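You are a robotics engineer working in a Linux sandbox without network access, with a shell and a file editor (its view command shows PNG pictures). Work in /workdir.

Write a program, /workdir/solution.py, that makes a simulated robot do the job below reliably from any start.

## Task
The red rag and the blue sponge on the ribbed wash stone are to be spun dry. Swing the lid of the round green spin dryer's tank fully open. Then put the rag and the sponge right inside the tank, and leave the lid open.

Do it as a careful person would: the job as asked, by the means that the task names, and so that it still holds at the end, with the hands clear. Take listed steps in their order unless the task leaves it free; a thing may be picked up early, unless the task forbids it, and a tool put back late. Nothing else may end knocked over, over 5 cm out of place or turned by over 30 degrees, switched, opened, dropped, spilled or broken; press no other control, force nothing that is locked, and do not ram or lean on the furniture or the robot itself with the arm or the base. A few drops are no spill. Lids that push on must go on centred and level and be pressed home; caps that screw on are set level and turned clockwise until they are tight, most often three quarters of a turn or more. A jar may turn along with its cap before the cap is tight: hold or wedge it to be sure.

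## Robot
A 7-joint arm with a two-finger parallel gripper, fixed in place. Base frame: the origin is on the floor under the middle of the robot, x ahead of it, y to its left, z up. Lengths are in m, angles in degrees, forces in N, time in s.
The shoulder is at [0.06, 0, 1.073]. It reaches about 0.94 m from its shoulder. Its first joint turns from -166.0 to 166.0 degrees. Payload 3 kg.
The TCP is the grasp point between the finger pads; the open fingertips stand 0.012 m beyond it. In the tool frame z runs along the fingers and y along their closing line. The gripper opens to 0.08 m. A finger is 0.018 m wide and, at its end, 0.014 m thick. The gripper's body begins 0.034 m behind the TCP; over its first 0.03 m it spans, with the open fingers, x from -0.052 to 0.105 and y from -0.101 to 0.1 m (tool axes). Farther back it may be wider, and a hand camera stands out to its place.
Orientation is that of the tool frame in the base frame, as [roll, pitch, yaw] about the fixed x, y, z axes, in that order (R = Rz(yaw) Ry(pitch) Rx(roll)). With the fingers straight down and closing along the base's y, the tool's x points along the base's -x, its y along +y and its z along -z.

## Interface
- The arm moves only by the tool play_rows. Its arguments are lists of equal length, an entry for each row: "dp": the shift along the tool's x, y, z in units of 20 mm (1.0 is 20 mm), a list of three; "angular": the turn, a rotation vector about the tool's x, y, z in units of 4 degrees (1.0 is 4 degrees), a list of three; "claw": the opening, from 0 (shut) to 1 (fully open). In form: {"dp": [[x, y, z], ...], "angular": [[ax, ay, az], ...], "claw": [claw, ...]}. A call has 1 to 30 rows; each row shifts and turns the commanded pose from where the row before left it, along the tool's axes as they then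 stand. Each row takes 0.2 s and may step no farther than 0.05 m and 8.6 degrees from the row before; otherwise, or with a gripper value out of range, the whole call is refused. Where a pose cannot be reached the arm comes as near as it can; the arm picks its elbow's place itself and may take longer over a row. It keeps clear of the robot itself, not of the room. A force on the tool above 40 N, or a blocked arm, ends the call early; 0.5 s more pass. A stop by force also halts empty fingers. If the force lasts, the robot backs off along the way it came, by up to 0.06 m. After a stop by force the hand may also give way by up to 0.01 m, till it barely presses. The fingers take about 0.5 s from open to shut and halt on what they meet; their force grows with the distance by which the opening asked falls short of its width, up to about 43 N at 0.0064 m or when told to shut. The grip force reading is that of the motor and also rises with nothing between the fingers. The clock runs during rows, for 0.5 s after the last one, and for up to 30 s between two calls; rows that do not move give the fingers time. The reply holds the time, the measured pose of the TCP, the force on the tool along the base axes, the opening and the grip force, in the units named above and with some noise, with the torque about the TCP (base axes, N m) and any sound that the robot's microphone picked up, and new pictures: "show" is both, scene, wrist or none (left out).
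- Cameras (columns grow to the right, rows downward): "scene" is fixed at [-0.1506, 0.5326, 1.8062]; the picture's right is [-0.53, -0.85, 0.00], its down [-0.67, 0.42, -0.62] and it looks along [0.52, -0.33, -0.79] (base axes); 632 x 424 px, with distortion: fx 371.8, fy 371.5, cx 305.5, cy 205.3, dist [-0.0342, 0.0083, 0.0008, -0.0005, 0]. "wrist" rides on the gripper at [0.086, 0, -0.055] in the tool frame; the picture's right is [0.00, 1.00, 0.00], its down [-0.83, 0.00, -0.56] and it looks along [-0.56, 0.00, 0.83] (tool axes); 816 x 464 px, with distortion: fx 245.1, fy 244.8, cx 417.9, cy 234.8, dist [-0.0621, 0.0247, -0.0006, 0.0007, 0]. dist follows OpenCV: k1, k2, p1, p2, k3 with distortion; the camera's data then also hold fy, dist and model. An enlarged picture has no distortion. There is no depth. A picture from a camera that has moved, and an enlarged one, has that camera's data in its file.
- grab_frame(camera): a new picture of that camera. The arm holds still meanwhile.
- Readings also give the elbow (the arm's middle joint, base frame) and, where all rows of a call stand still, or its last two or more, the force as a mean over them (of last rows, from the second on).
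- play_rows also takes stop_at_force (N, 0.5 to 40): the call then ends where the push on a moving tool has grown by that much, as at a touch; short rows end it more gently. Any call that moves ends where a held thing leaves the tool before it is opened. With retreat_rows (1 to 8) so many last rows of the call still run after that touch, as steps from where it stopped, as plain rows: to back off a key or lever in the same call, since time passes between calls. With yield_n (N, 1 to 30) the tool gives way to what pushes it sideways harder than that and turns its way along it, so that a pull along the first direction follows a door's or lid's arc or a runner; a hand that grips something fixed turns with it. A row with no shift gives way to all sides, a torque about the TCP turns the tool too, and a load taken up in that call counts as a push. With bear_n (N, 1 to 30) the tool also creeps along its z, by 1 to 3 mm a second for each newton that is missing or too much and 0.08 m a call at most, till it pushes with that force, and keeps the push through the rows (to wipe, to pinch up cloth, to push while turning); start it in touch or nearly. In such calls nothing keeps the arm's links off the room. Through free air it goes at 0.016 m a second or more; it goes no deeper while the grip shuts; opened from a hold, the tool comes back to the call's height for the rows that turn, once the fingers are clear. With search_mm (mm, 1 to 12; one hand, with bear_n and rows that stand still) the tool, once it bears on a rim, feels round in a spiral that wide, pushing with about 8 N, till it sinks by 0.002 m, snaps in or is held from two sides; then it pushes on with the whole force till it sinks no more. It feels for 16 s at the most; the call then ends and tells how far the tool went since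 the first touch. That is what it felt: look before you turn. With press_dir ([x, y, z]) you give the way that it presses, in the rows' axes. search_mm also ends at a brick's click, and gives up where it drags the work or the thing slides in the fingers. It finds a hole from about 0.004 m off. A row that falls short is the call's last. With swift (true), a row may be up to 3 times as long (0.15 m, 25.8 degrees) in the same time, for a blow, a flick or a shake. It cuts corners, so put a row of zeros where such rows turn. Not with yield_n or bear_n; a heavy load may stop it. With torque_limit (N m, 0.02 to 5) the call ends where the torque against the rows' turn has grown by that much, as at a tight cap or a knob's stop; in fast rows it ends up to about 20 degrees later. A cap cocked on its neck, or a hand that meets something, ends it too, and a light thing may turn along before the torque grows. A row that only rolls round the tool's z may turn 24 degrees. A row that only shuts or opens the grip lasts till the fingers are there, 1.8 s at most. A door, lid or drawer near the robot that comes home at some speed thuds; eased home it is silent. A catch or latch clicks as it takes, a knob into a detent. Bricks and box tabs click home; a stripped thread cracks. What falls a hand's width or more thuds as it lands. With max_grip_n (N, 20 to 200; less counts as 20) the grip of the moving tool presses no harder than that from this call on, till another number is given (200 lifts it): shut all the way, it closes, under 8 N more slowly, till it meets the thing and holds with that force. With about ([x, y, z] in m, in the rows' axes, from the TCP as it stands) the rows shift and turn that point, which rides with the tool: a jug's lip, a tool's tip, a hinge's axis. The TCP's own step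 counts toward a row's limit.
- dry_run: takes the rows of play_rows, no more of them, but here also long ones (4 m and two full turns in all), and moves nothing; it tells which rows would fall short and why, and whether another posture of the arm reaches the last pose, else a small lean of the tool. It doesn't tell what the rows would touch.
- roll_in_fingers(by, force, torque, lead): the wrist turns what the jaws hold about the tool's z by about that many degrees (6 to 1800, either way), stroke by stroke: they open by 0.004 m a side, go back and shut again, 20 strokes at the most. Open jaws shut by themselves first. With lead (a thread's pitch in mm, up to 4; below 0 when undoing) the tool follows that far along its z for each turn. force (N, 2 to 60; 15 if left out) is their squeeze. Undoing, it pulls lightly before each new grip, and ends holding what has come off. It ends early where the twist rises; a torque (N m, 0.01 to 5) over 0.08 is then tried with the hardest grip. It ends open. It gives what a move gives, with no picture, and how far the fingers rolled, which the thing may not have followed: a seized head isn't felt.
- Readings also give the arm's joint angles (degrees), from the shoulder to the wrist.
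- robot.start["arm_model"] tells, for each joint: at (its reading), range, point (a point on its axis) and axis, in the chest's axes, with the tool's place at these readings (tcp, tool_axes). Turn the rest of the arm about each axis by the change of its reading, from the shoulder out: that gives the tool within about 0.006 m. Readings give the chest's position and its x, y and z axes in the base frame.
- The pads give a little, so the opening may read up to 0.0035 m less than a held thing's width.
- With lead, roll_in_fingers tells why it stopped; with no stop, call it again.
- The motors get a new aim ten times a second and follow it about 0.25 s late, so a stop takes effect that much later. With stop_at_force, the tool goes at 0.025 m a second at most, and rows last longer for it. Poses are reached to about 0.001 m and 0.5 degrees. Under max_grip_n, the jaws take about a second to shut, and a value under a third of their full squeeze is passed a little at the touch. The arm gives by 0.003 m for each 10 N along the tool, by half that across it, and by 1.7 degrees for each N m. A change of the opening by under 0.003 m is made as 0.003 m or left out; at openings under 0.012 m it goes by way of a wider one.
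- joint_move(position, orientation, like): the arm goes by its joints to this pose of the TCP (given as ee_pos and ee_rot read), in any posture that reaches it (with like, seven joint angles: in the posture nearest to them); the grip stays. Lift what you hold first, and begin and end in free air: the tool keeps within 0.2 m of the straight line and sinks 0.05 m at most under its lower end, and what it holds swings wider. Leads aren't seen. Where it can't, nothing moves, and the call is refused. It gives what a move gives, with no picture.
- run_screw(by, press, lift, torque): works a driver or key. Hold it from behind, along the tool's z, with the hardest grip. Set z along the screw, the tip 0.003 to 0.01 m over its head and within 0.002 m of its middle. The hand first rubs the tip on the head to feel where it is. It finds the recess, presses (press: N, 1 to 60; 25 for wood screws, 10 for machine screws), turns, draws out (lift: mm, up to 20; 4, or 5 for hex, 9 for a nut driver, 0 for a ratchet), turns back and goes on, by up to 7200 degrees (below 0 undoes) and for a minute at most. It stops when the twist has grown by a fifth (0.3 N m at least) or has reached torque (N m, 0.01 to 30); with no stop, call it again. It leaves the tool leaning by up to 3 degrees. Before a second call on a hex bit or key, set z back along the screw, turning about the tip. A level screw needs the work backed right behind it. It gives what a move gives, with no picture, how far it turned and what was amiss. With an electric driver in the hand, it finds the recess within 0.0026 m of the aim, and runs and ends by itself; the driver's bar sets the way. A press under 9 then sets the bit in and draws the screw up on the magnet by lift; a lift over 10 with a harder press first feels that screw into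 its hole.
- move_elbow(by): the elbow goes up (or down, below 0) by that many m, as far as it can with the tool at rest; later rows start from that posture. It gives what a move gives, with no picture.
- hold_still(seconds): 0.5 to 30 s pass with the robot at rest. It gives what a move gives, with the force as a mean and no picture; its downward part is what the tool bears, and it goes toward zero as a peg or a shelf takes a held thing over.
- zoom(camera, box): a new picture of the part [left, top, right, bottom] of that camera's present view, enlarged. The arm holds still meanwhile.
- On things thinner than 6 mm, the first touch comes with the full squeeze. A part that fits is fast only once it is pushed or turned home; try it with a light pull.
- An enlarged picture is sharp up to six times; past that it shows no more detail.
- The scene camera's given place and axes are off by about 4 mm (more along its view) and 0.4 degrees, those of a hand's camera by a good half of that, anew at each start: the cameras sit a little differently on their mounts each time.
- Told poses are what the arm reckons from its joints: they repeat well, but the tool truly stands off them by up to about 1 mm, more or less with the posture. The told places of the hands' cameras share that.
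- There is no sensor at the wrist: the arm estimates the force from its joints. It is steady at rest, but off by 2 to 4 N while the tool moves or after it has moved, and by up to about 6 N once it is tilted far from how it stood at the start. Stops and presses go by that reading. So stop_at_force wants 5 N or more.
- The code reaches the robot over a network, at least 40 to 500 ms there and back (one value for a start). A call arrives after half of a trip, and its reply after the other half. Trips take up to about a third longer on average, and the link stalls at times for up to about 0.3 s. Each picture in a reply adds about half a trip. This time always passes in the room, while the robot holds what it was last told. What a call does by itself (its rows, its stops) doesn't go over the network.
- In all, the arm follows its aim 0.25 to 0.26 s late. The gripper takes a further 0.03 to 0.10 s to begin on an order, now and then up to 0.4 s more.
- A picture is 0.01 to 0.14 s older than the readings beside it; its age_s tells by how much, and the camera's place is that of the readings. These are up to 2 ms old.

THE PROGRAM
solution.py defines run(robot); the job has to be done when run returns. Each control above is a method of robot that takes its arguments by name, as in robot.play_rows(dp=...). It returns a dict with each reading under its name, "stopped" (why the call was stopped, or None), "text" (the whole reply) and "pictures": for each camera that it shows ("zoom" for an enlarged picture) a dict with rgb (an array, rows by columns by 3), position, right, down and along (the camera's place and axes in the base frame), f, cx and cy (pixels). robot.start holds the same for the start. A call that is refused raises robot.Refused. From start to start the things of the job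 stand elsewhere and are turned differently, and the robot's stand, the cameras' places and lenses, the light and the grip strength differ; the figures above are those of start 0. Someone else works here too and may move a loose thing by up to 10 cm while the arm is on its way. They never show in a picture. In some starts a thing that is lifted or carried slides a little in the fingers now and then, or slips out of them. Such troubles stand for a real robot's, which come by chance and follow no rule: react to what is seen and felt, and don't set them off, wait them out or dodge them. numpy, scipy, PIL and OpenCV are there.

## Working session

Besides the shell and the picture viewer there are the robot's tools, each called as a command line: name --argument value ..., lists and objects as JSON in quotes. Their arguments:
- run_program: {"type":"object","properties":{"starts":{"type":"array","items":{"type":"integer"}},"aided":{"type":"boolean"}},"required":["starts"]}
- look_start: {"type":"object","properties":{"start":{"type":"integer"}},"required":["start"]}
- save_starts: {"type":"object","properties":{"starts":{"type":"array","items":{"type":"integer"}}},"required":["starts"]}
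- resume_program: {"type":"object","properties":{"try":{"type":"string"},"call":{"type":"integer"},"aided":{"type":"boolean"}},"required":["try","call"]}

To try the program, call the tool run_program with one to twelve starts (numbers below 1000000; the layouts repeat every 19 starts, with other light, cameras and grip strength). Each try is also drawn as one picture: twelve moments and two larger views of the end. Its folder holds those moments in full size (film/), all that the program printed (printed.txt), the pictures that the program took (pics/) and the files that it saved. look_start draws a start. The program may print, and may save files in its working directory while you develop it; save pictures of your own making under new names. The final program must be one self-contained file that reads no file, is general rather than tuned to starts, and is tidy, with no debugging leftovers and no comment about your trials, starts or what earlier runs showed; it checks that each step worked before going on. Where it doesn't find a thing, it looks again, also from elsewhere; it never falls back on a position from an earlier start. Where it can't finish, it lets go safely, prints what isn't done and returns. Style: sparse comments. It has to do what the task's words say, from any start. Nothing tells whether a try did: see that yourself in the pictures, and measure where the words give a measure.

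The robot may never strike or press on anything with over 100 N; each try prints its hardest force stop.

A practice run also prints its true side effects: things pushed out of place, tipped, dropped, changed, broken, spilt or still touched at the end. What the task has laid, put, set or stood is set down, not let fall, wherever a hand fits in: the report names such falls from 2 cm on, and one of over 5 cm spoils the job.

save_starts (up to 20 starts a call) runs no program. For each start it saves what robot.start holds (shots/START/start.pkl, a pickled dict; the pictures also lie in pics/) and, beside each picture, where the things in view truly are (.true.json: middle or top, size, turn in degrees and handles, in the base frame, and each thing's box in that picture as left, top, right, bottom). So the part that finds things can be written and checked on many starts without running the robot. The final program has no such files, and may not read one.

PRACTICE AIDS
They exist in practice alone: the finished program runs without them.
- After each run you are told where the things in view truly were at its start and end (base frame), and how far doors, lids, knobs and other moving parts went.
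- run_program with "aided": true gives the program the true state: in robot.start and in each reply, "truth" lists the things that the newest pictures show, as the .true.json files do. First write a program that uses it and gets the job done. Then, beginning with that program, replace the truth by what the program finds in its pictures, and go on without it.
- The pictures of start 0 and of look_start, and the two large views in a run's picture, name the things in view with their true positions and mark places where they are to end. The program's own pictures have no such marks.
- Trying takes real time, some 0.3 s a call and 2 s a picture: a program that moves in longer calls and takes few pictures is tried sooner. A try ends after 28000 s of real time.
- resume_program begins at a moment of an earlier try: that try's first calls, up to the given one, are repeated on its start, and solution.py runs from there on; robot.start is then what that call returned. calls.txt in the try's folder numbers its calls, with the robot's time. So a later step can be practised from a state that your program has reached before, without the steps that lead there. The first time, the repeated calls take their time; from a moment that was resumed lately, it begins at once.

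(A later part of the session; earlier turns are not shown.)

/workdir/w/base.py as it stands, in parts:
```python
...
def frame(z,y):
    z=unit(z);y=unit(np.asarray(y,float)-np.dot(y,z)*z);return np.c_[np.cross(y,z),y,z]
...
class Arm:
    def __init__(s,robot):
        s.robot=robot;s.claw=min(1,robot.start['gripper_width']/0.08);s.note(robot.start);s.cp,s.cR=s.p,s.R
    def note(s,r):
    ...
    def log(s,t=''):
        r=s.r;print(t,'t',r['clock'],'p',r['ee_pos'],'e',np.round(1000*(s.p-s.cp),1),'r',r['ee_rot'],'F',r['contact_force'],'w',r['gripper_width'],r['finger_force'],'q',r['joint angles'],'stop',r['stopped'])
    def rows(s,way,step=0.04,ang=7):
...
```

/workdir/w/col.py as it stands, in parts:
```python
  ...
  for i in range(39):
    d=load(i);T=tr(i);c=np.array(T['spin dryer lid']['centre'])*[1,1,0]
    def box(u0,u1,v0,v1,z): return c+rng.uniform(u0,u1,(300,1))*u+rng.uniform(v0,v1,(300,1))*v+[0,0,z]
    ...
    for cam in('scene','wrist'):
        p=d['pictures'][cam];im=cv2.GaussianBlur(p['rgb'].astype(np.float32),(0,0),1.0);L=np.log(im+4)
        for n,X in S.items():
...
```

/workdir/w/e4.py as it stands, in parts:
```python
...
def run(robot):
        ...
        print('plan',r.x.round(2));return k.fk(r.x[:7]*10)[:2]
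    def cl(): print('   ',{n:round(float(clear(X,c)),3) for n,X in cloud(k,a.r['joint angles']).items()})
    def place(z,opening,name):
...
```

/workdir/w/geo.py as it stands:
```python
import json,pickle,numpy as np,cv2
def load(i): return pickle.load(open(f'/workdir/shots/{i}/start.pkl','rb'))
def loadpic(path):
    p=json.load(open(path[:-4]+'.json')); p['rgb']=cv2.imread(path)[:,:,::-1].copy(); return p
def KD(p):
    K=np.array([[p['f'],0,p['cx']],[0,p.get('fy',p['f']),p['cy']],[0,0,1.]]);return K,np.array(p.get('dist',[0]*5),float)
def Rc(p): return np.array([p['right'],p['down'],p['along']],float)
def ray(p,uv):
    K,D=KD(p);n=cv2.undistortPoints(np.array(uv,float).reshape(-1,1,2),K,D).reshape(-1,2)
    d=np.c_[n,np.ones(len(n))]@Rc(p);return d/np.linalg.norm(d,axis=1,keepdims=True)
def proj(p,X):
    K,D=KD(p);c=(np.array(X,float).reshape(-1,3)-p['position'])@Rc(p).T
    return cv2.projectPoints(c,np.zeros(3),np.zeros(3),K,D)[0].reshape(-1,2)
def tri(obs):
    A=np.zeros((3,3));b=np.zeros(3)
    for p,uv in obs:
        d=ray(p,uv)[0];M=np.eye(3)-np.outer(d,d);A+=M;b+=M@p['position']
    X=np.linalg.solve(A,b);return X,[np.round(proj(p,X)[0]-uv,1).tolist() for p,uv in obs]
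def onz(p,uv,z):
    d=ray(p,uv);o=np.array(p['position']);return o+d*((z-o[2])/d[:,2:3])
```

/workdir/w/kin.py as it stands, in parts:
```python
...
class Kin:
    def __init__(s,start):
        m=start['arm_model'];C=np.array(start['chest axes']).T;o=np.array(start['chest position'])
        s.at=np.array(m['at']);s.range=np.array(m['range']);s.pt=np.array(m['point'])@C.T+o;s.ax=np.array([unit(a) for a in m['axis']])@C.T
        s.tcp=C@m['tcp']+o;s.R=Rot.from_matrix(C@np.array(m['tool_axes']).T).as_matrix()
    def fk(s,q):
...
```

```bash
cd /workdir; cat > w/main.py <<'E'
"""Opens the spin dryer and puts the rag and the sponge from the wash stone into its tank."""
from itertools import product

import cv2
import numpy as np
from scipy import ndimage
from scipy.optimize import least_squares, minimize
from scipy.spatial.transform import Rotation

UP = np.array([0.0, 0.0, 1.0])
MAX_OPENING = 0.08
FINGERTIP = 0.012

# Sizes of the things. The two heights over the floor only aim the first look.
DRYER_HEIGHT = 0.72
LID_RADIUS = 0.183
LID_THICKNESS = 0.016
LID_OPEN = 92.0
HANDLE_RISE = 0.036
DRUM_RADIUS = 0.147
DRUM_DEPTH = 0.243
STONE_HEIGHT = 0.81
RIM_RISE = 0.07
RIM_WIDTH = 0.048
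SPONGE_SIZE = (0.091, 0.061, 0.031)
RAG_SIDE = 0.24

RAG, SPONGE = "rag", "sponge"


class Trouble(Exception):
    """A step did not work."""


def unit(v):
    v = np.asarray(v, float)
    return v / np.linalg.norm(v)


def level(v):
    return np.array([v[0], v[1], 0.0])


def at_height(p, z):
    return np.array([p[0], p[1], z])


def turn(axis, degrees):
    return Rotation.from_rotvec(unit(axis) * np.radians(degrees)).as_matrix()


def facing(ahead, pitch=0.0, roll=0.0):
    """Fingers down and the camera looking along `ahead`; pitch swings the fingers that way."""
    ahead = unit(level(ahead))
    left = np.cross(UP, ahead)
    return turn(ahead, roll) @ turn(left, -pitch) @ np.column_stack([-ahead, left, -UP])


def bearing(v):
    return np.degrees(np.arctan2(v[1], v[0]))


def wrap(degrees):
    return (degrees + 180.0) % 360.0 - 180.0


def ring(centre, a, b, radius, count=16):
    t = np.linspace(0, 2 * np.pi, count, endpoint=False)[:, None]
    return centre + radius * (np.cos(t) * a + np.sin(t) * b)


def box(xs, ys, zs):
    return np.array(list(product(xs, ys, zs)), float)


# The outline of the gripper's body and of its camera, in the tool frame.
HAND = np.vstack([box((-0.035, 0.035), np.linspace(-0.103, 0.103, 9), (-0.034, -0.1)),
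                  box((0.07, 0.095, 0.12), (-0.03, 0.03), (-0.034, -0.1))])


# ---------------------------------------------------------------- seeing

class Picture:
    """A camera picture that gives the logarithm of its colours at points of the room."""

    def __init__(self, data):
        self.origin = np.array(data["position"], float)
        self.axes = np.array([data["right"], data["down"], data["along"]], float)
        self.focal = np.array([data["f"], data.get("fy", data["f"])])
        self.middle = np.array([data["cx"], data["cy"]])
        self.dist = data.get("dist", np.zeros(5))
        smooth = cv2.GaussianBlur(np.asarray(data["rgb"], np.float32), (0, 0), 1.0)
        self.log = np.log(smooth + 4.0)
        self.free = np.ones(self.log.shape[:2], np.uint8)

    def project(self, points):
        local = (points - self.origin) @ self.axes.T
        depth = np.maximum(local[..., 2], 1e-3)
        x, y = np.clip(local[..., 0] / depth, -3, 3), np.clip(local[..., 1] / depth, -3, 3)
        k1, k2, p1, p2, k3 = self.dist
        r2 = x * x + y * y
        gain = 1 + r2 * (k1 + r2 * (k2 + r2 * k3))
        bent = np.stack([x * gain + 2 * p1 * x * y + p2 * (r2 + 2 * x * x),
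                         y * gain + 2 * p2 * x * y + p1 * (r2 + 2 * y * y)], -1)
        return bent * self.focal + self.middle

    def silhouette(self, points):
        mask = np.zeros_like(self.free)
        hull = cv2.convexHull(np.round(self.project(points)).astype(np.int32))
        return cv2.fillConvexPoly(mask, hull, 1)

    def hide_hand(self, position, axes, opening):
        half = opening / 2
        parts = [box((-0.035, 0.034), (y, y + 0.03), (-0.032, -0.036)) for y in np.arange(-0.105, 0.1, 0.03)]
        for side in (-1, 1):
            tip = box((-0.012, 0.012), side * np.array([half - 0.002, half + 0.017]), (0.014, -0.008))
            root = box((-0.014, 0.014), side * np.array([half + 0.002, half + 0.03]), (-0.036,))
            parts.append(np.vstack([tip, root]))
        for part in parts:
            self.free[self.silhouette(position + part @ axes.T) > 0] = 0

    def sample(self, points):
        """Colours at a grid of points, and which of them are in view."""
        pixels = self.project(points).astype(np.float32)
        colour = cv2.remap(self.log, pixels, None, cv2.INTER_LINEAR, borderMode=cv2.BORDER_REPLICATE)
        seen = cv2.remap(self.free, pixels, None, cv2.INTER_NEAREST, borderValue=0) > 0
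        return colour, seen & ((points - self.origin) @ self.axes[2] > 0.01)


class Grid:
    """Square cells on a level plane."""

    def __init__(self, centre, half, cell):
        self.cell = cell
        steps = np.arange(-half, half + cell / 2, cell)
        x, y = np.meshgrid(centre[0] + steps, centre[1] + steps, indexing="ij")
        self.points = np.dstack([x, y, np.full_like(x, centre[2])])

    def cells(self, length):
        return max(1, int(round(length / self.cell)))

    def disc(self, radius):
        n = 2 * self.cells(radius) + 1
        return cv2.getStructuringElement(cv2.MORPH_ELLIPSE, (n, n))

    def grow(self, mask, radius):
        return cv2.dilate(mask.astype(np.uint8), self.disc(radius)) > 0

    def clean(self, mask, radius):
        return cv2.morphologyEx(mask.astype(np.uint8), cv2.MORPH_OPEN, self.disc(radius)) > 0

    def area(self, mask):
        return mask.sum() * self.cell ** 2

    def patches(self, mask, least_area):
        labels, count = ndimage.label(ndimage.binary_fill_holes(mask))
        sizes = np.bincount(labels.ravel(), minlength=count + 1)[1:] * self.cell ** 2
        return [labels == i + 1 for i in np.argsort(-sizes) if sizes[i] >= least_area]

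    def rectangle(self, mask):
        """Middle, long direction, length and width of the least rectangle round a mask."""
        points = self.points[mask]
        corners = cv2.boxPoints(cv2.minAreaRect(points[:, :2].astype(np.float32) * 1000)) / 1000
        short, long = sorted((corners[1] - corners[0], corners[2] - corners[1]), key=np.linalg.norm)
        return (at_height(corners.mean(0), points[0, 2]), unit(level(long)),
                np.linalg.norm(long), np.linalg.norm(short))


def greenness(colour):
    return colour[..., 1] - colour[..., 0]


def blueness(colour):
    return colour[..., 2] - colour[..., 1]


def is_grey(colour):
    return (abs(greenness(colour) - 0.02) < 0.12) & (abs(blueness(colour) + 0.1) < 0.15)


def has_colour(thing, colour, cast=0.02):
    if thing == RAG:
        return greenness(colour) < cast - 0.14
    return (greenness(colour) > cast + 0.3) & (blueness(colour) > 0.1) & (blueness(colour) < 0.55)


def intersect(rays):
    """The point nearest to rays, each given by two points, and its greatest distance from them."""
    across = [np.eye(3) - np.outer(unit(b - a), unit(b - a)) for a, b in rays]
    point = np.linalg.solve(sum(across), sum(m @ a for m, (a, _) in zip(across, rays)))
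    return point, max(np.linalg.norm(m @ (point - a)) for m, (a, _) in zip(across, rays))


def spot_lid(picture):
    """The rough middle of a green disc of the lid's size, or None."""
    grid = Grid((0, 0, DRYER_HEIGHT), 1.15, 0.01)
    colour, seen = picture.sample(grid.points)
    inner, outer = grid.disc(LID_RADIUS - 0.01), grid.disc(LID_RADIUS + 0.05)
    outer = outer - np.pad(inner, (len(outer) - len(inner)) // 2)

    def total(mask, kernel):
        return cv2.filter2D(mask.astype(np.float32), -1, kernel / kernel.sum(), borderType=cv2.BORDER_CONSTANT)

    visible, around = total(seen, inner), total(seen, outer)
    best, middle = 0.6, None
    for least in (0.14, 0.2, 0.26, 0.32):
        green = seen & (greenness(colour) > least) & (greenness(colour) < 0.6) & (blueness(colour) < 0.05)
        score = total(green, inner) / np.maximum(visible, 0.6) - total(green, outer) / np.maximum(around, 0.3)
        if score.max() > best:
            best, middle = score.max(), grid.points[np.unravel_index(score.argmax(), score.shape)]
    return middle


def lid_edge(picture, middle, radius, reach):
    """Points near a circle where the lid's colour ends."""
    radii = radius + np.arange(-reach - 0.006, reach, 0.0005)
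    spokes = ring(np.zeros(3), np.eye(3)[0], np.eye(3)[1], 1.0, 120)
    colour, seen = picture.sample(middle + spokes[:, None] * radii[:, None])
    change = np.linalg.norm(colour - colour[:, :10].mean(1, keepdims=True), axis=2)
    good = seen.all(1) & (change.max(1) > 0.2)
    first = (change > np.minimum(change.max(1, keepdims=True) / 2, 0.4)).argmax(1)
    return (middle + spokes * radii[first][:, None])[good]


def fit_lid(pictures, middle):
    """The middle of the lid's top, from its outline in several pictures."""
    circle = np.r_[middle, LID_RADIUS]
    for reach in (0.04, 0.015, 0.008):
        edges = [(p.origin, lid_edge(p, circle[:3], circle[3], reach)) for p in pictures]
        if min(len(points) for _, points in edges) < 50:
            raise Trouble("too little of the lid's outline is in view")

        def misfit(c):
            flat = np.vstack([o + (points - o) * (c[2] - o[2]) / (points[:, 2:] - o[2]) for o, points in edges])
            return np.linalg.norm(flat[:, :2] - c[:2], axis=1) - c[3]

        circle = least_squares(misfit, circle, loss="cauchy", f_scale=reach / 8).x
    if np.median(abs(misfit(circle))) > 0.003 or abs(circle[3] / LID_RADIUS - 1) > 0.08:
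        raise Trouble("the green disc is not the lid")
    return circle[:3]


def find_handle(picture, top):
    """The middle of the pale bar on the shut lid, and the way from there to the hinge."""
    grid = Grid(top + HANDLE_RISE * UP, LID_RADIUS, 0.001)
    colour, seen = picture.sample(grid.points)
    drop = (top[2] - picture.origin[2]) / (top[2] + HANDLE_RISE - picture.origin[2])
    behind = picture.origin + (grid.points - picture.origin) * drop
    on_lid = seen & (np.linalg.norm(behind - top, axis=2) < LID_RADIUS - 0.005)
    if grid.area(on_lid) < 0.02:
        raise Trouble("the lid is out of view")
    red = np.where(on_lid, colour[..., 0], np.median(colour[on_lid][:, 0])).astype(np.float32)
    lighter = cv2.morphologyEx(red, cv2.MORPH_TOPHAT, np.ones((31, 31), np.uint8))
    for patch in grid.patches(grid.clean(lighter > np.percentile(lighter, 99.5) / 2, 0.002), 0.0007):
        points = grid.points[patch]
        mean = points.mean(0)
        along = np.linalg.svd(points - mean, full_matrices=False)[2][0]
        bar = mean + along * ((top - mean) @ along)
        if 0.07 < np.ptp(points @ along) < 0.18 and 0.1 < np.linalg.norm(level(top - bar)) < 0.17:
            return bar, unit(level(top - bar))
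    raise Trouble("the lid's handle is not seen")


class Dryer:
    """The dryer's geometry; `back` points from the handle to the hinge."""

    def __init__(self, top, handle, back, green):
        self.top, self.handle, self.back, self.green = top, handle, back, green
        self.axis = np.cross(UP, back)
        self.hinge = top + back * LID_RADIUS - UP * LID_THICKNESS / 2
        self.mouth = top - UP * LID_THICKNESS
        self.floor = self.mouth - UP * DRUM_DEPTH

    def swung(self, points, angle):
        """Where points of the shut lid are when it stands at that angle."""
        return self.hinge + (points - self.hinge) @ turn(self.axis, angle).T

    def angle_to(self, point, shut):
        """The angle that brings a point of the shut lid nearest to a place."""
        def elevation(p):
            return np.degrees(np.arctan2((p - self.hinge) @ UP, (self.hinge - p) @ self.back))
        return elevation(point) - elevation(shut)

    def lid_angle(self, picture):
        green = np.clip(greenness(picture.log) - self.green + 0.2, 0, 0.3)
        faces = np.vstack([ring(c, self.back, self.axis, LID_RADIUS, 48) for c in (self.top, self.mouth)])
        band = np.ones((11, 11), np.uint8)
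        angles = np.arange(0.0, LID_OPEN + 5)
        scores = np.zeros(len(angles))
        for i, angle in enumerate(angles):
            shape = picture.silhouette(self.swung(faces, angle))
            inside = (shape - cv2.erode(shape, band)) & picture.free > 0
            outside = (cv2.dilate(shape, band) - shape) & picture.free > 0
            if min(inside.sum(), outside.sum()) > 1000:
                scores[i] = green[inside].mean() - green[outside].mean()
        if scores.max() < 0.05:
            raise Trouble("the lid is not seen")
        return angles[scores.argmax()]

    def holds(self, picture, thing):
        """Whether the thing shows deep in the drum and nowhere on its rim."""
        grid = Grid(self.mouth, LID_RADIUS, 0.002)
        colour, seen = picture.sample(grid.points)
        mask = grid.clean(seen & has_colour(thing, colour), 0.002)
        radius = np.linalg.norm(grid.points - self.mouth, axis=2)
        on_rim = mask & (radius > DRUM_RADIUS - 0.015) & (radius < LID_RADIUS - 0.012)
        return grid.area(mask & (radius < DRUM_RADIUS - 0.03)) > 0.0005 and grid.area(on_rim) < 0.0003

    def clearance(self, points):
        radius = np.linalg.norm(points[:, :2] - self.mouth[:2], axis=1)
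        aside = np.maximum(DRUM_RADIUS - radius, radius - LID_RADIUS - 0.007)
        above = points[:, 2] - self.mouth[2] - 0.003
        return np.where((aside > 0) & (above > 0), np.hypot(aside, above), np.maximum(aside, above))


def spot_washing(picture):
    """The rough place of a red or blue thing that lies on a grey top, or None."""
    grid = Grid((0, 0, STONE_HEIGHT), 1.0, 0.005)
    colour, seen = picture.sample(grid.points)
    grey = is_grey(colour)
    for thing, least, most in ((RAG, 0.008, 1.5 * RAG_SIDE ** 2), (SPONGE, 0.002, 0.016)):
        for patch in grid.patches(grid.clean(seen & has_colour(thing, colour), 0.01), least):
            around = grid.grow(patch, 0.04) & ~grid.grow(patch, 0.015) & seen
            if grid.area(patch) < most and around.any() and grey[around].mean() > 0.75:
                return grid.points[patch].mean(0)
    return None


class Stone:
    """The wash stone, seen from above: its height, its colour and the room inside its rim."""

    def __init__(self, pictures, middle):
        self.middle, self.height = middle, middle[2]
        self.grid = grid = Grid(middle + RIM_RISE * UP, 0.5, 0.004)
        views = [p.sample(grid.points) for p in pictures]
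        near = np.linalg.norm(level(middle) - grid.points * (1, 1, 0), axis=2) < 0.22
        greys = np.vstack([colour[seen & near & is_grey(colour)] for colour, seen in views])
        if len(greys) < 500:
            raise Trouble("the wash stone is not seen")
        tone = np.median(greys, axis=0)
        self.cast = greenness(tone)
        top = np.any([seen for _, seen in views], axis=0)
        for colour, seen in views:
            off = colour - tone
            stony = (abs(greenness(off)) < 0.08) & (abs(blueness(off)) < 0.11) & (off[..., 1] > -0.9)
            top &= stony | ~seen
        top = ndimage.binary_fill_holes(~grid.clean(~top, 0.008))
        patches = grid.patches(grid.clean(top, 0.06), 0.1)
        if not patches:
            raise Trouble("the wash stone's outline is not seen")
        hull = cv2.convexHull(cv2.findNonZero(patches[0].astype(np.uint8)))
        outline = cv2.fillConvexPoly(np.zeros(top.shape, np.uint8), hull, 1)
        self.inset = ndimage.distance_transform_edt(np.pad(outline, 1))[1:-1, 1:-1] * grid.cell

    def depth(self, points):
        """How far points lie inside the stone's outer edge."""
        index = (points[..., :2] - self.grid.points[0, 0, :2]) / self.grid.cell
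        return ndimage.map_coordinates(self.inset, np.moveaxis(index, -1, 0), order=1)

    def clearance(self, points):
        return np.maximum(self.depth(points) - RIM_WIDTH, points[:, 2] - self.height - RIM_RISE)

    def patch(self, picture, thing, grid):
        """The largest patch of the thing's colour over the stone, or None."""
        colour, seen = picture.sample(grid.points)
        mask = seen & has_colour(thing, colour, self.cast)
        rise = (self.height + RIM_RISE - picture.origin[2]) / (grid.points[0, 0, 2] - picture.origin[2])
        mask &= self.depth(picture.origin + (grid.points - picture.origin) * rise) > 0.012
        patches = grid.patches(grid.clean(mask, 0.004), 0.0015)
        return patches[0] if patches else None

    def sight(self, picture, thing):
        """Where the thing's middle shows on the stone's floor, or None."""
        grid = Grid(self.middle, 0.45, 0.002)
        patch = self.patch(picture, thing, grid)
        return None if patch is None else grid.points[patch].mean(0)


def fit_sponge(picture, stone, middle, heights=SPONGE_SIZE):
    """The sponge's middle, long direction and standing height, from the outline of its base."""
    fits = []
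    for height in heights:
        base = max(middle[2] - height / 2, stone.height)
        if base < stone.height + 0.012:
            base = stone.height
        grids = [Grid(at_height(middle, z), 0.2, 0.001) for z in (base + 0.002, base + height - 0.002)]
        patches = [stone.patch(picture, SPONGE, grid) for grid in grids]
        if any(p is None for p in patches) or grids[0].area(patches[0] & patches[1]) < 0.001:
            continue
        centre, along, length, width = grids[0].rectangle(patches[0] & patches[1])
        expected = [side for side in SPONGE_SIZE if side != height]
        error = np.hypot(length - expected[0], width - expected[1])
        fits.append((error, at_height(centre, base + height / 2), along, height))
    if not fits:
        raise Trouble("the sponge is not where it was seen")
    return min(fits, key=lambda fit: fit[0])[1:]


# ---------------------------------------------------------------- moving

class Arm:
    def __init__(self, robot):
        self.robot = robot
        start = robot.start
        model = start["arm_model"]
        chest, origin = np.array(start["chest axes"]).T, np.array(start["chest position"])
        self.rest, self.limits = np.array(model["at"]), np.array(model["range"])
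        self.pivots = np.array(model["point"]) @ chest.T + origin
        self.spindles = np.array([unit(chest @ axis) for axis in model["axis"]])
        self.rest_position = chest @ model["tcp"] + origin
        self.rest_axes = Rotation.from_matrix(chest @ np.array(model["tool_axes"]).T).as_matrix()
        self.shoulder = self.pivots[0]
        self.opening = min(start["gripper_width"], MAX_OPENING)
        self.note(start)

    def note(self, reply):
        self.reply = reply
        self.position = np.array(reply["ee_pos"], float)
        self.axes = Rotation.from_euler("xyz", reply["ee_rot"], degrees=True).as_matrix()
        self.joints = np.array(reply["joint angles"], float)
        self.width = reply["gripper_width"]
        return reply

    def outward(self, point):
        return unit(level(point - self.shoulder))

    def forward(self, joints):
        """The tool's place and axes, and each joint's place and axis."""
        turns = Rotation.from_rotvec(self.spindles * np.radians(joints - self.rest)[:, None]).as_matrix()
        spin, shift, pivots, spindles = np.eye(3), np.zeros(3), [], []
        for pivot, spindle, step in zip(self.pivots, self.spindles, turns):
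            pivots.append(spin @ pivot + shift)
            spindles.append(spin @ spindle)
            shift, spin = shift + spin @ (pivot - step @ pivot), spin @ step
        return spin @ self.rest_position + shift, spin @ self.rest_axes, pivots, spindles

    def inverse(self, position, axes):
        """Joint angles for a pose with the elbow on top, and how far they miss it."""
        heading = bearing(self.outward(position))
        seed = np.array([heading, 25, 0, 100, 0, 55, wrap(heading - bearing(-axes[:, 0]) + 45) - 45])
        low, high = self.limits[:, 0] + 2, self.limits[:, 1] - 2
        low[3] = 35

        def miss(joints):
            p, r, _, _ = self.forward(joints)
            return np.r_[p - position, 0.3 * Rotation.from_matrix(r @ axes.T).as_rotvec(), 1e-4 * joints[2]]

        fit = least_squares(miss, np.clip(seed, low + 1, high - 1), bounds=(low, high), max_nfev=60)
        return fit.x, np.linalg.norm(fit.fun[:6])

    def hull(self, joints):
        """Points on the surface of the hand, the wrist and the forearm."""
        position, axes, pivots, spindles = self.forward(joints)
        wrist, along, side = pivots[4], spindles[4], spindles[5]
        across = np.cross(side, along)
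        hub = [ring(wrist + side * d, across, along, r)
               for d, r in ((-0.047, 0.045), (0.0, 0.05), (0.04, 0.05), (0.09, 0.048), (0.115, 0.035))]
        strut = [ring(wrist - along * d + side * 0.1, across, side, 0.032) for d in (0.03, 0.07, 0.11)]
        forearm = [ring(wrist - along * d, across, side, 0.055) for d in (0.03, 0.07, 0.11, 0.21)]
        return np.vstack(hub + strut + forearm + [position + HAND @ axes.T])

    def follow(self, poses, step=0.035, opening=None, **options):
        """Goes through the poses in straight lines; tells whether nothing stopped it."""
        if opening is not None:
            self.opening = opening
        shifts, turns = [], []
        position, axes = self.position, self.axes
        for target, target_axes in poses:
            spin = Rotation.from_matrix(axes.T @ target_axes).as_rotvec()
            count = int(max(np.linalg.norm(target - position) / step, np.degrees(np.linalg.norm(spin)) / 7)) + 1
            for i in range(count):
                now = axes @ Rotation.from_rotvec(spin * i / count).as_matrix()
                shifts.append((now.T @ (target - position) / count / 0.02).tolist())
                turns.append((np.degrees(spin) / count / 4).tolist())
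            position, axes = target, target_axes
        for i in range(0, len(shifts), 30):
            rows = shifts[i:i + 30]
            claw = [self.opening / MAX_OPENING] * len(rows)
            if self.note(self.robot.play_rows(dp=rows, angular=turns[i:i + 30], claw=claw, **options))["stopped"]:
                return False
        return True

    def move(self, position, axes=None, via=(), **options):
        """A move through free air."""
        self.follow([*via, (position, self.axes if axes is None else axes)], **options)
        if np.linalg.norm(self.position - position) > 0.015:
            raise Trouble(f"the arm did not get there ({self.reply['stopped']})")

    def feel(self, position, axes=None, force=6):
        """A slow move that ends at a touch; tells whether there was one."""
        return not self.follow([(position, self.axes if axes is None else axes)], stop_at_force=force)

    def grip(self, opening, rows=1, **options):
        self.opening = opening
        still = [[0, 0, 0]] * rows
        self.note(self.robot.play_rows(dp=still, angular=still, claw=[opening / MAX_OPENING] * rows, **options))

    def straighten(self):
        """Brings the elbow back on top, with the tool at rest."""
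        joints, miss = self.inverse(self.position, self.axes)
        if miss < 0.003 and abs(joints - self.joints).max() > 8:
            self.note(self.robot.joint_move(position=self.reply["ee_pos"], orientation=self.reply["ee_rot"],
                                            like=joints.tolist()))

    def picture(self, reply, camera):
        picture = Picture(reply["pictures"][camera])
        if camera == "wrist":
            picture.hide_hand(self.position, self.axes, self.width)
        return picture

    def look(self, camera="wrist"):
        return self.picture(self.robot.grab_frame(camera=camera), camera)

    def look_from(self, position, axes, **options):
        self.move(position, axes, **options)
        return self.look()


# ---------------------------------------------------------------- the job

class Job:
    def __init__(self, robot):
        self.arm = arm = Arm(robot)
        self.first = [arm.picture(robot.start, camera) for camera in ("wrist", "scene")]
        self.dryer = self.stone = self.placing = self.source = None

    def search(self, spot, name):
        """Tries the first pictures, once each, then looks round from above."""
        arm = self.arm
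        for picture in self.first:
            place = spot(picture)
            if place is not None:
                yield place
        for heading in sorted(range(-25, 76, 25), key=lambda h: abs(h - bearing(arm.outward(arm.position)))):
            ahead = turn(UP, heading)[:, 0]
            place = spot(arm.look_from(arm.shoulder + 0.42 * ahead + 0.22 * UP, facing(ahead)))
            if place is not None:
                yield place
        raise Trouble(f"the {name} is not found")

    def find_dryer(self):
        arm = self.arm
        for middle in self.search(spot_lid, "spin dryer"):
            try:
                ahead = arm.outward(middle)
                stands = [middle - 0.08 * ahead + side * np.cross(UP, ahead) + 0.34 * UP for side in (0.09, -0.09)]
                pictures = [arm.look_from(stand, facing(ahead), opening=MAX_OPENING) for stand in stands]
                top = fit_lid(pictures, middle)
                handle, back = find_handle(pictures[1], top)
                arm.move(handle + 0.13 * UP, self.across_handle(back))
                arm.straighten()
                handle, back = find_handle(arm.look(), top)
                colour, _ = pictures[1].sample(Grid(top, 0.07, 0.005).points)
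                self.dryer = Dryer(top, handle, back, np.median(greenness(colour)))
                return
            except Trouble as trouble:
                print("Looking again:", trouble)
                arm.move(at_height(arm.position, max(arm.position[2], middle[2] + 0.34)))

    def across_handle(self, back):
        """The tool's axes with the jaws across the bar and the wrist well within its range."""
        along = np.cross(UP, back)
        return facing(along if along @ self.arm.outward(self.arm.position) > -0.2 else -along)

    def lift_lid(self, angle):
        """Raises the lid by its handle, as far as a hand from above reaches with ease."""
        arm, dryer = self.arm, self.dryer
        axes = self.across_handle(dryer.back)
        bar = dryer.swung(dryer.handle, angle)
        arm.move(bar + 0.04 * UP, axes, via=[(at_height(bar, max(arm.position[2], bar[2] + 0.1)), axes)],
                 opening=0.04)
        if arm.feel(bar - 0.002 * UP, axes, force=8):
            raise Trouble("the fingers met something above the handle")
        arm.grip(0.0)
        if not 0.008 < arm.width < 0.022:
            arm.grip(0.04)
            raise Trouble("the fingers missed the handle")
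        held = dryer.swung(arm.position, -angle)
        arm.follow([(dryer.swung(held, a), axes) for a in np.linspace(angle, 56, 21)[1:]], yield_n=5)
        arm.grip(0.032)
        arm.move(arm.position + 0.055 * UP, axes, step=0.02)

    def before_lid(self):
        """Takes up the pushing posture in front of the lid and measures its angle."""
        arm, dryer = self.arm, self.dryer
        stand = dryer.top - 0.14 * dryer.back + 0.31 * UP
        via = [(at_height(stand, max(arm.position[2], stand[2])), arm.axes)]
        return dryer.lid_angle(arm.look_from(stand, facing(dryer.back, 43), via=via))

    def push_lid(self, angle):
        """Pushes the lid's underside up to its stop; tells whether the stop was felt."""
        arm, dryer = self.arm, self.dryer
        axes = facing(dryer.back, 43)
        spot = dryer.mouth - (LID_RADIUS - 0.03) * dryer.back

        def pose(a):
            return dryer.swung(spot, a) - FINGERTIP * axes[:, 2] + 0.009 * axes[:, 0], axes

        begin = min(angle - 7, LID_OPEN - 10)
        arm.move(pose(begin)[0], axes, via=[(pose(begin)[0] - 0.05 * axes[:, 2], axes)], step=0.02, opening=0.0)
        arm.follow([pose(a) for a in np.linspace(begin, LID_OPEN - 6, 14)[1:]])
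        home = False
        for force in (8, 14, 22):
            now = dryer.angle_to(arm.position, pose(0)[0])
            reached = dryer.angle_to(arm.position + FINGERTIP * axes[:, 2] - 0.009 * axes[:, 0], spot)
            felt = not arm.follow([pose(a) for a in np.linspace(reached, LID_OPEN + 6, 5)[1:]], stop_at_force=force)
            reached = dryer.angle_to(arm.position + FINGERTIP * axes[:, 2] - 0.009 * axes[:, 0], spot)
            home = felt and reached > LID_OPEN - 2.5
            if home or not felt:
                break
        arm.move(arm.position - 0.08 * dryer.back, axes, step=0.02)
        return home

    def open_lid(self):
        if self.dryer is None:
            self.find_dryer()
            self.lift_lid(0.0)
        angle = self.before_lid()
        if angle < 48:
            self.lift_lid(angle)
            angle = self.before_lid()
        if angle < 48:
            raise Trouble("the lid does not stay up")
        home = self.push_lid(angle)
        if not home or self.dryer.lid_angle(self.look_in_tank()) < LID_OPEN - 5:
            raise Trouble("the lid is not at its stop")

    def past_lid(self, point, height, axes):
        """A pose beside the dryer, towards a point, from where the tank is reached clear of the lid."""
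        dryer = self.dryer
        aside = np.clip((point - dryer.top) @ dryer.axis, -0.33, 0.33)
        return at_height(dryer.top + aside * dryer.axis - 0.04 * dryer.back, height), axes

    def look_in_tank(self):
        dryer = self.dryer
        stand, axes = dryer.mouth - 0.02 * dryer.back + 0.33 * UP, facing(dryer.back)
        via = [self.past_lid(self.arm.position, max(stand[2], self.arm.position[2]), self.arm.axes)]
        return self.arm.look_from(stand, axes, via=via, opening=MAX_OPENING)

    def look_over(self, place, height, before, aside=0.0):
        """A picture from above a place, a little nearer to the robot and to one side."""
        arm = self.arm
        ahead = arm.outward(place)
        stand = place + height * UP - before * ahead + aside * np.cross(UP, ahead)
        arm.move(stand, facing(ahead), opening=MAX_OPENING)
        arm.straighten()
        return arm.look()

    def find_stone(self):
        for place in self.search(spot_washing, "wash stone"):
            try:
                pictures = [self.look_over(place, 0.47, 0.15, aside) for aside in (-0.1, 0.1)]
                stone = Stone(pictures, place)
                heights = []
                for thing, rise in ((RAG, 0.0), (SPONGE, SPONGE_SIZE[2] / 2)):
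                    rays = [(p.origin, stone.sight(p, thing)) for p in pictures]
                    if all(sight is not None for _, sight in rays):
                        point, miss = intersect(rays)
                        if miss < 0.004:
                            heights.append(point[2] - rise)
                if not heights or np.ptp(heights) > 0.02:
                    raise Trouble("the pictures of the stone do not agree")
                self.stone = Stone(pictures, at_height(place, np.mean(heights)))
                return
            except Trouble as trouble:
                print("Looking again:", trouble)

    def locate(self, thing):
        """The thing's middle, from two pictures that agree, and the nearer picture."""
        stone = self.stone
        for aside in (-0.12, 0.12, 0.0):
            far = self.look_over(stone.middle, 0.42, 0.15, aside)
            sight = stone.sight(far, thing)
            if sight is None:
                continue
            near = self.look_over(sight, 0.26 if thing == RAG else 0.2, 0.03, 0.06 if aside < 0 else -0.06)
            again = stone.sight(near, thing)
            if again is not None:
                point, miss = intersect([(far.origin, sight), (near.origin, again)])
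                if miss < 0.008 and -0.02 < point[2] - stone.height < 0.11:
                    return point, near
        raise Trouble(f"the {thing} is not seen on the stone")

    def choose_grasp(self, point, headings, rolls, pitches):
        """The least leaning pose that the arm reaches and that keeps the hand off the stone's rim."""
        options = []
        for (rank, heading), roll, pitch in product(enumerate(headings), rolls, pitches):
            axes = facing(heading, pitch, roll)
            body = point + HAND @ axes.T
            room = min(self.stone.depth(body) - RIM_WIDTH - 0.02, key=float)
            gaps = np.maximum(self.stone.depth(body) - RIM_WIDTH - 0.015,
                              body[:, 2] - self.stone.height - RIM_RISE)
            options.append((max(0.006 - gaps.min(), 0) * 5000 + np.hypot(roll, pitch) + rank, len(options), axes))
        for _, _, axes in sorted(options):
            twist = wrap(bearing(-axes[:, 0]) - bearing(self.arm.outward(point)))
            if -105 < twist < 150 and self.arm.inverse(point, axes)[1] < 0.002:
                return axes
        raise Trouble("there is no room to take it")

    def pick_rag(self):
        arm, stone = self.arm, self.stone
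        middle, picture = self.locate(RAG)
        grid = Grid(middle, 0.25, 0.002)
        patch = stone.patch(picture, RAG, grid)
        inside = ndimage.distance_transform_edt(patch) * grid.cell
        roomy = np.minimum(stone.depth(grid.points), RIM_WIDTH + 0.14)
        merit = np.minimum(inside, 0.04) * 3 + roomy / 2 - np.linalg.norm(grid.points - middle, axis=2) / 4
        point = grid.points[np.unravel_index(np.where(patch, merit, -1).argmax(), merit.shape)]
        headings = [turn(UP, a) @ self.dryer.back for a in (0, -30, 30, -60, 60, -90, 90, 120, 150)]
        axes = self.choose_grasp(at_height(point, stone.height + FINGERTIP), headings, (0,), (0, -12, -24))
        above = at_height(point, max(point[2], stone.height) + 0.05)
        picture = arm.look_from(above, axes, via=[(above + 0.08 * UP, axes)], opening=0.064)
        colour, seen = picture.sample(Grid(point, 0.015, 0.003).points)
        if has_colour(RAG, colour, stone.cast)[seen].mean() < 0.8:
            raise Trouble("the rag has moved")
        if not arm.feel(at_height(point, stone.height - 0.015), axes, force=5):
            raise Trouble("the stone is not felt under the rag")
        arm.grip(0.064, rows=2, bear_n=6)
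        arm.grip(0.0, rows=2, bear_n=6)

    def pick_sponge(self):
        arm, stone = self.arm, self.stone
        middle, picture = self.locate(SPONGE)
        middle, along, height = fit_sponge(picture, stone, middle)
        lift = (height / 2 - 0.008) * UP
        axes = self.choose_grasp(middle + lift, (along, -along), (0, -8, 8, -14, 14, -20, 20), (0, -8, -16, -24))
        above = middle + lift - 0.06 * axes[:, 2]
        picture = arm.look_from(above, axes, via=[(above + 0.06 * UP, axes)], opening=MAX_OPENING)
        again, direction, _ = fit_sponge(picture, stone, middle, (height,))
        if np.linalg.norm(again - middle) > 0.01 or abs(direction @ along) < np.cos(np.radians(8)):
            raise Trouble("the sponge has moved")
        arm.move(again + lift - 0.035 * axes[:, 2], axes)
        arm.feel(again + lift, axes, force=5)
        if np.linalg.norm(arm.position - again - lift) > 0.007:
            raise Trouble("the hand met something above the sponge")
        arm.grip(0.03)

    def holding(self, thing):
        arm = self.arm
        if thing == RAG:
            return arm.opening == 0 and arm.width > 0.001
        return 0 < arm.opening < 0.05 and arm.reply["finger_force"] > 2

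    def plan_placing(self):
        """The deepest pose in the drum that keeps the hand and the wrist clear of its wall and rim."""
        arm, dryer = self.arm, self.dryer
        lowest = dryer.floor[2] + 0.028
        seed, _ = arm.inverse(at_height(dryer.floor, lowest), facing(arm.outward(dryer.floor), -8))

        # Unknowns: the joints in tens of degrees, the clearance and the missing depth in cm.
        def margins(x):
            position, axes, _, _ = arm.forward(x[:7] * 10)
            return np.r_[dryer.clearance(arm.hull(x[:7] * 10)) * 100 - x[7],
                         (lowest - position[2]) * 100 + x[8],
                         (-axes[2, 2] - np.cos(np.radians(13))) * 100]

        bounds = (arm.limits + (2, -2)) / 10
        bounds[2], bounds[3, 0], bounds[6] = (-0.01, 0.01), 3.8, (seed[6] / 10 - 2.5, seed[6] / 10 + 2.5)
        best = minimize(lambda x: 1.5 * x[8] - x[7], np.r_[seed / 10, 1.5, 5], method="SLSQP",
                        bounds=[*bounds, (1.5, 5), (0, 20)], constraints={"type": "ineq", "fun": margins}).x
        if margins(best).min() < -0.3:
            raise Trouble("the hand does not fit into the tank")
        position, axes, _, _ = arm.forward(best[:7] * 10)
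        return at_height(position, max(position[2], lowest)), axes

    def place(self, thing, height):
        arm, dryer = self.arm, self.dryer
        bottom, axes = self.placing
        arm.move(at_height(bottom, height), axes, via=[self.past_lid(arm.position, height, axes)], step=0.03)
        arm.straighten()
        if not self.holding(thing):
            raise Trouble(f"the {thing} slipped out")
        arm.move(bottom + 0.075 * UP, axes, via=[(at_height(bottom, dryer.mouth[2] + 0.05), axes)], step=0.025)
        arm.feel(bottom, axes)
        if self.holding(thing) and arm.position[2] > bottom[2] + 0.03:
            arm.feel(bottom, axes, force=10)
        arm.grip(MAX_OPENING, rows=4)
        arm.move(arm.position + 0.08 * UP, axes, step=0.015)
        self.rise()

    def rise(self):
        """Lifts the hand straight up, clear of the tank or the stone."""
        arm = self.arm
        if arm.position[2] < DRYER_HEIGHT + 0.25:
            arm.follow([(at_height(arm.position, DRYER_HEIGHT + 0.28), arm.axes)], step=0.03)

    def stow(self, thing):
        arm, dryer = self.arm, self.dryer
        if self.placing is None:
            self.placing = self.plan_placing()
        if not self.holding(thing):
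            if thing in self.tried and dryer.holds(self.look_in_tank(), thing):
                return
            if self.stone is None:
                self.find_stone()
            (self.pick_rag if thing == RAG else self.pick_sponge)()
            self.source = arm.position, arm.axes
        height = self.stone.height + RIM_RISE + (0.2 if thing == RAG else 0.09)
        arm.move(at_height(arm.position, height), step=0.025)
        if not self.holding(thing):
            raise Trouble(f"the {thing} is not in the fingers")
        self.tried.add(thing)
        self.place(thing, height)
        if not dryer.holds(self.look_in_tank(), thing):
            raise Trouble(f"the {thing} is not seen in the tank")

    def attempt(self, times, step, *arguments):
        for _ in range(times):
            try:
                step(*arguments)
                return True
            except (Trouble, self.arm.robot.Refused) as trouble:
                print("Trying again:", trouble)
                self.rise()
        return False

    def work(self):
        self.tried = set()
        if not self.attempt(4, self.open_lid):
            return ["the lid is not open", "the rag and the sponge are not in the tank"]
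        return [f"the {thing} is not in the tank" for thing in (RAG, SPONGE) if not self.attempt(6, self.stow, thing)]


def run(robot):
    undone = Job(robot).work()
    print("Not done: " + "; ".join(undone) if undone else "Done.")
E
cat > w/test_start.py <<'E'
from geo import *;from col import tr
import main as M,time
class R: pass
for i in range(39):
    r=R();r.start=load(i);T=tr(i);j=M.Job(r);o=[]
    for p in j.first:
        l=M.spot_lid(p);w=M.spot_washing(p)
        o.append('lid %s wash %s'%(None if l is None else int(1000*np.linalg.norm((l-T['spin dryer lid']['centre'])[:2])),None if w is None else int(1000*np.linalg.norm((w-T['red rag']['centre'])[:2]))))
    print(i,*o,end=' || ' if i%2==0 else '\n')
for i in (0,2,3,4,11):
    r=R();r.start=load(i);j=M.Job(r);c=np.array(tr(i)['spin dryer lid']['centre']);u=M.unit([1,1,0])
    j.dryer=M.Dryer(c+[0,0,.008],c,u,.4);t=time.time();p,A=j.plan_placing();q,e=j.arm.inverse(p,A)
    print(i,(p-c*[1,1,0]).round(3),A[:,2].round(2),q.round(),round(e,4),j.dryer.clearance(j.arm.hull(q)).min().round(3),round(time.time()-t,1))
E
cd w; python3 test_start.py
```

```text
0 lid 13 wash 13 lid 20 wash 6 || 1 lid 17 wash 1 lid 11 wash 5
2 lid 11 wash 62 lid 11 wash 13 || 3 lid 10 wash 4 lid 17 wash 714
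4 lid 6 wash 31 lid 12 wash 11 || 5 lid 3 wash 4 lid 11 wash 6
6 lid 3 wash 45 lid 10 wash 2 || 7 lid 3 wash 4 lid 24 wash 2
8 lid 19 wash 68 lid 14 wash 9 || 9 lid 13 wash None lid 11 wash 6
10 lid 5 wash 66 lid 10 wash 880 || 11 lid 4 wash 4 lid 14 wash 8
12 lid 10 wash 17 lid 17 wash 978 || 13 lid 3 wash 57 lid 10 wash 837
14 lid 3 wash 10 lid 13 wash 7 || 15 lid 10 wash 31 lid 50 wash 15
16 lid 4 wash 54 lid 6 wash 13 || 17 lid 3 wash 67 lid 6 wash 9
18 lid 3 wash 4 lid 18 wash 12 || 19 lid 3 wash 69 lid 10 wash 3
20 lid 3 wash 73 lid 3 wash 9 || 21 lid 4 wash 88 lid 14 wash 464
22 lid 10 wash 23 lid 17 wash 3 || 23 lid 6 wash 69 lid 17 wash 7
24 lid 13 wash 2 lid 11 wash 11 || 25 lid 3 wash 2 lid 11 wash 5
26 lid 3 wash 86 lid 11 wash 6 || 27 lid 9 wash 35 lid 4 wash 8
28 lid 3 wash 10 lid 11 wash 10 || 29 lid 10 wash 1 lid 14 wash 12
30 lid 4 wash 9 lid 11 wash 10 || 31 lid 4 wash 3 lid 17 wash 17
32 lid 10 wash 2 lid 10 wash 19 || 33 lid 3 wash 14 lid 16 wash 8
34 lid 13 wash 13 lid 25 wash 13 || 35 lid 9 wash 35 lid 17 wash 14
36 lid 10 wash 13 lid 18 wash 9 || 37 lid 3 wash 53 lid 13 wash 13
38 lid 3 wash 1 lid 11 wash 12 || 0 [0.004 0.004 0.49 ] [-0.15  0.17 -0.97] [ 7. 88.  0. 63. 18. 38. 25.] 0.0 0.029 0.1
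2 [-0.008 -0.004  0.49 ] [-0.19  0.12 -0.97] [ 3. 95.  0. 48. 10. 48. 25.] 0.0 0.024 0.1
3 [-0.013 -0.011  0.49 ] [-0.21  0.07 -0.97] [ 9. 97.  0. 43.  7. 52. 25.] 0.0 0.021 0.1
4 [0.005 0.003 0.49 ] [-0.15  0.17 -0.97] [11. 83.  0. 74. 22. 31. 25.] 0.0 0.029 0.1
11 [-0.015  0.005  0.515] [-0.15  0.11 -0.98] [ 7. 97.  0. 39.  9. 52. -6.] 0.0 0.015 0.1
```

```bash
cd /workdir/w; cat > dbg.py <<'E'
from geo import *;import main as M
ims=[]
for i in(3,10,12,13,21,9):
    p=M.Picture(load(i)['pictures']['scene']);g=M.Grid((0,0,.81),1.0,.005);c,s=p.sample(g.points)
    im=(np.exp(c)*s[...,None]).clip(0,255).astype(np.uint8)[:,:,::-1].copy();m=im.copy()
    m[M.is_grey(c)&s]=(200,200,200);m[M.has_colour('rag',c)&s]=(0,0,255);m[M.has_colour('sponge',c)&s]=(255,0,0)
    w=M.spot_washing(p);cv2.circle(m,(int((w[1]+1)/.005),int((w[0]+1)/.005)),8,(0,255,0),2)
    ims.append(m[130:,60:]);print(i,w)
cv2.imwrite('m.png',np.vstack([np.hstack(ims[:3]),np.hstack(ims[3:])]))
E
python3 dbg.py
```

```text
3 [-0.26418044  0.15594442  0.81      ]
10 [-0.31636041 -0.03618782  0.81      ]
12 [-0.02398924 -0.33280078  0.81      ]
13 [-0.45161388  0.1246277   0.81      ]
21 [-0.09447894  0.28063526  0.81      ]
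9 [0.27379183 0.55638201 0.81      ]
```

View /workdir/w/m.png

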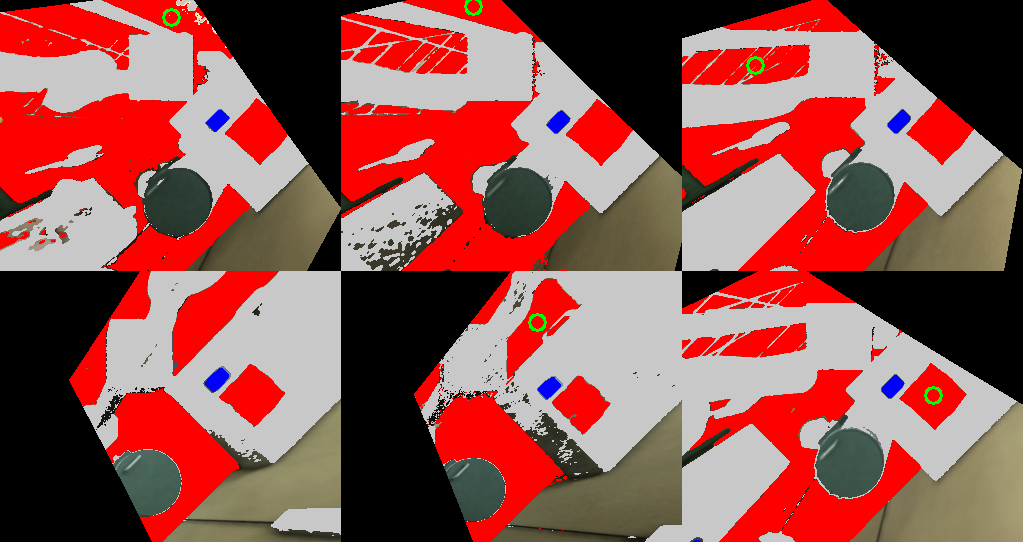

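```bash
cd /workdir/w; python3 - <<'E'
s=open('main.py').read()
a=s.index('def spot_washing');b=s.index('class Stone')
s=s[:a]+'''def spot_washing(picture):
    """A rough place between the sponge and the rag, which lie on a grey top, or None."""
    grid = Grid((0, 0, STONE_HEIGHT), 1.0, 0.005)
    colour, seen = picture.sample(grid.points)
    grey = is_grey(colour)

    def places(thing, least, most):
        for patch in grid.patches(grid.clean(seen & has_colour(thing, colour), 0.01), least):
            around = grid.grow(patch, 0.04) & ~grid.grow(patch, 0.015) & seen
            if grid.area(patch) < most and around.any() and grey[around].mean() > 0.65:
                yield grid.points[patch].mean(0)

    sponge = next(places(SPONGE, 0.002, 0.016), None)
    if sponge is None:
        return None
    rags = sorted(places(RAG, 0.008, 1.5 * RAG_SIDE ** 2), key=lambda rag: np.linalg.norm(rag - sponge))
    return (sponge + 2 * rags[0]) / 3 if rags and np.linalg.norm(rags[0] - sponge) < 0.4 else sponge


'''+s[b:]
s=s.replace('''            room = min(self.stone.depth(body) - RIM_WIDTH - 0.02, key=float)
''','')
s=s.replace('''            now = dryer.angle_to(arm.position, pose(0)[0])
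''','')
open('main.py','w').write(s)
E
python3 test_start.py | head -20 | sed 's/lid [0-9]* //g' | tr '\n' ' '
cat > dev.py <<'E'


# ---- development logging
import builtins
_note=Arm.note
TRUTH={}
def note(self,reply):
    r=_note(self,reply)
    for t in reply.get('truth',[]) or []: TRUTH[t['name']]=t
    import inspect
    names=[f.function for f in inspect.stack()[1:6] if f.function not in('follow','move','look_from','attempt','work','run','stow')]
    print('  %5.1f %-28s p%s r%s F%s w%.4f g%.1f q%s %s'%(reply['clock'],'<'.join(names[:3]),np.round(self.position,3).tolist(),np.round(reply['ee_rot']).astype(int).tolist(),reply['contact_force'],self.width,reply['finger_force'],np.round(self.joints).astype(int).tolist(),(reply['stopped'] or '')[:70]+(' SOUND '+[l for l in reply['text'].split('\n') if 'sound' in l.lower() or 'hear' in l.lower()][0] if ('sound' in reply['text'].lower() or 'hear' in reply['text'].lower()) else '')))
    return r
Arm.note=note
def _wrap(owner,name,fmt):
    f=owner[name] if isinstance(owner,dict) else getattr(owner,name)
    def g(*a,**k):
        r=f(*a,**k);print('#',name,fmt(r,a));return r
    if isinstance(owner,dict): owner[name]=g
    else: setattr(owner,name,g)
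def _r(x): return np.round(x,4).tolist()
G=globals()
_wrap(G,'fit_lid',lambda r,a:_r(r))
_wrap(G,'find_handle',lambda r,a:(_r(r[0]),round(bearing(r[1]),2)))
_wrap(G,'intersect',lambda r,a:(_r(r[0]),_r(r[1])))
_wrap(G,'fit_sponge',lambda r,a:(_r(r[0]),round(bearing(r[1]),1),r[2]))
_wrap(Dryer,'lid_angle',lambda r,a:(float(r),round(float(a[0].green),2)))
_wrap(Dryer,'angle_to',lambda r,a:round(float(r),1))
_wrap(Dryer,'holds',lambda r,a:(a[2],bool(r)))
_wrap(Job,'choose_grasp',lambda r,a:(_r(a[1]),'z',_r(r[:,2]),'head',round(bearing(-r[:,0])),'depth',_r(a[0].stone.depth(a[1][None]))))
def _st(r,a):
    s=a[0].stone;cv2.imwrite('stone.png',np.clip(s.inset*1000,0,255).astype(np.uint8));return _r(s.middle),round(float(s.cast),3)
_wrap(Job,'find_stone',_st)
E
cat > mk.sh <<'E'
cd /workdir; if [ "$1" = final ]; then cp w/main.py solution.py; else cat w/main.py w/dev.py > solution.py; fi; python3 -c "import solution"
E
sh mk.sh
```

```text
0 wash 66 wash 64 || 1 wash 67 wash 59 2 wash None wash 85 || 3 wash 71 wash 71 4 wash 73 wash 1391 || 5 wash 71 wash 69 6 wash 81 wash 70 || 7 wash 73 wash 69 8 wash None wash 60 || 9 wash None wash 1637 10 wash None wash 66 || 11 wash 68 wash 68 12 wash 66 wash 69 || 13 wash None wash 57 14 wash 72 wash 63 || 15 wash 68 wash 75 16 wash None wash 75 || 17 wash 1667 wash 63 18 wash 72 wash 65 || 19 wash None wash 67 20 wash 1670 wash 72 || 21 wash None wash 75 22 wash 72 wash 66 || 23 wash None wash 1570 24 wash 72 wash 78 || 25 wash 70 wash 61 26 wash 1650 wash 64 || 27 wash None wash 72 28 wash 67 wash 79 || 29 wash 70 wash 57 30 wash 68 wash 71 || 31 wash 67 wash 55 32 wash 67 wash 79 || 33 wash 1632 wash 78 34 wash 1653 wash 76 || 35 wash None wash 51 36 wash 60 wash 59 || 37 wash 1650 wash 84 38 wash 68 wash 54 || 0 [0.004 0.004 0.49 ] [-0.15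  0.17 -0.97] [ 7. 88.  0. 63. 18. 38. 25.] 0.0 0.029 0.1 
```

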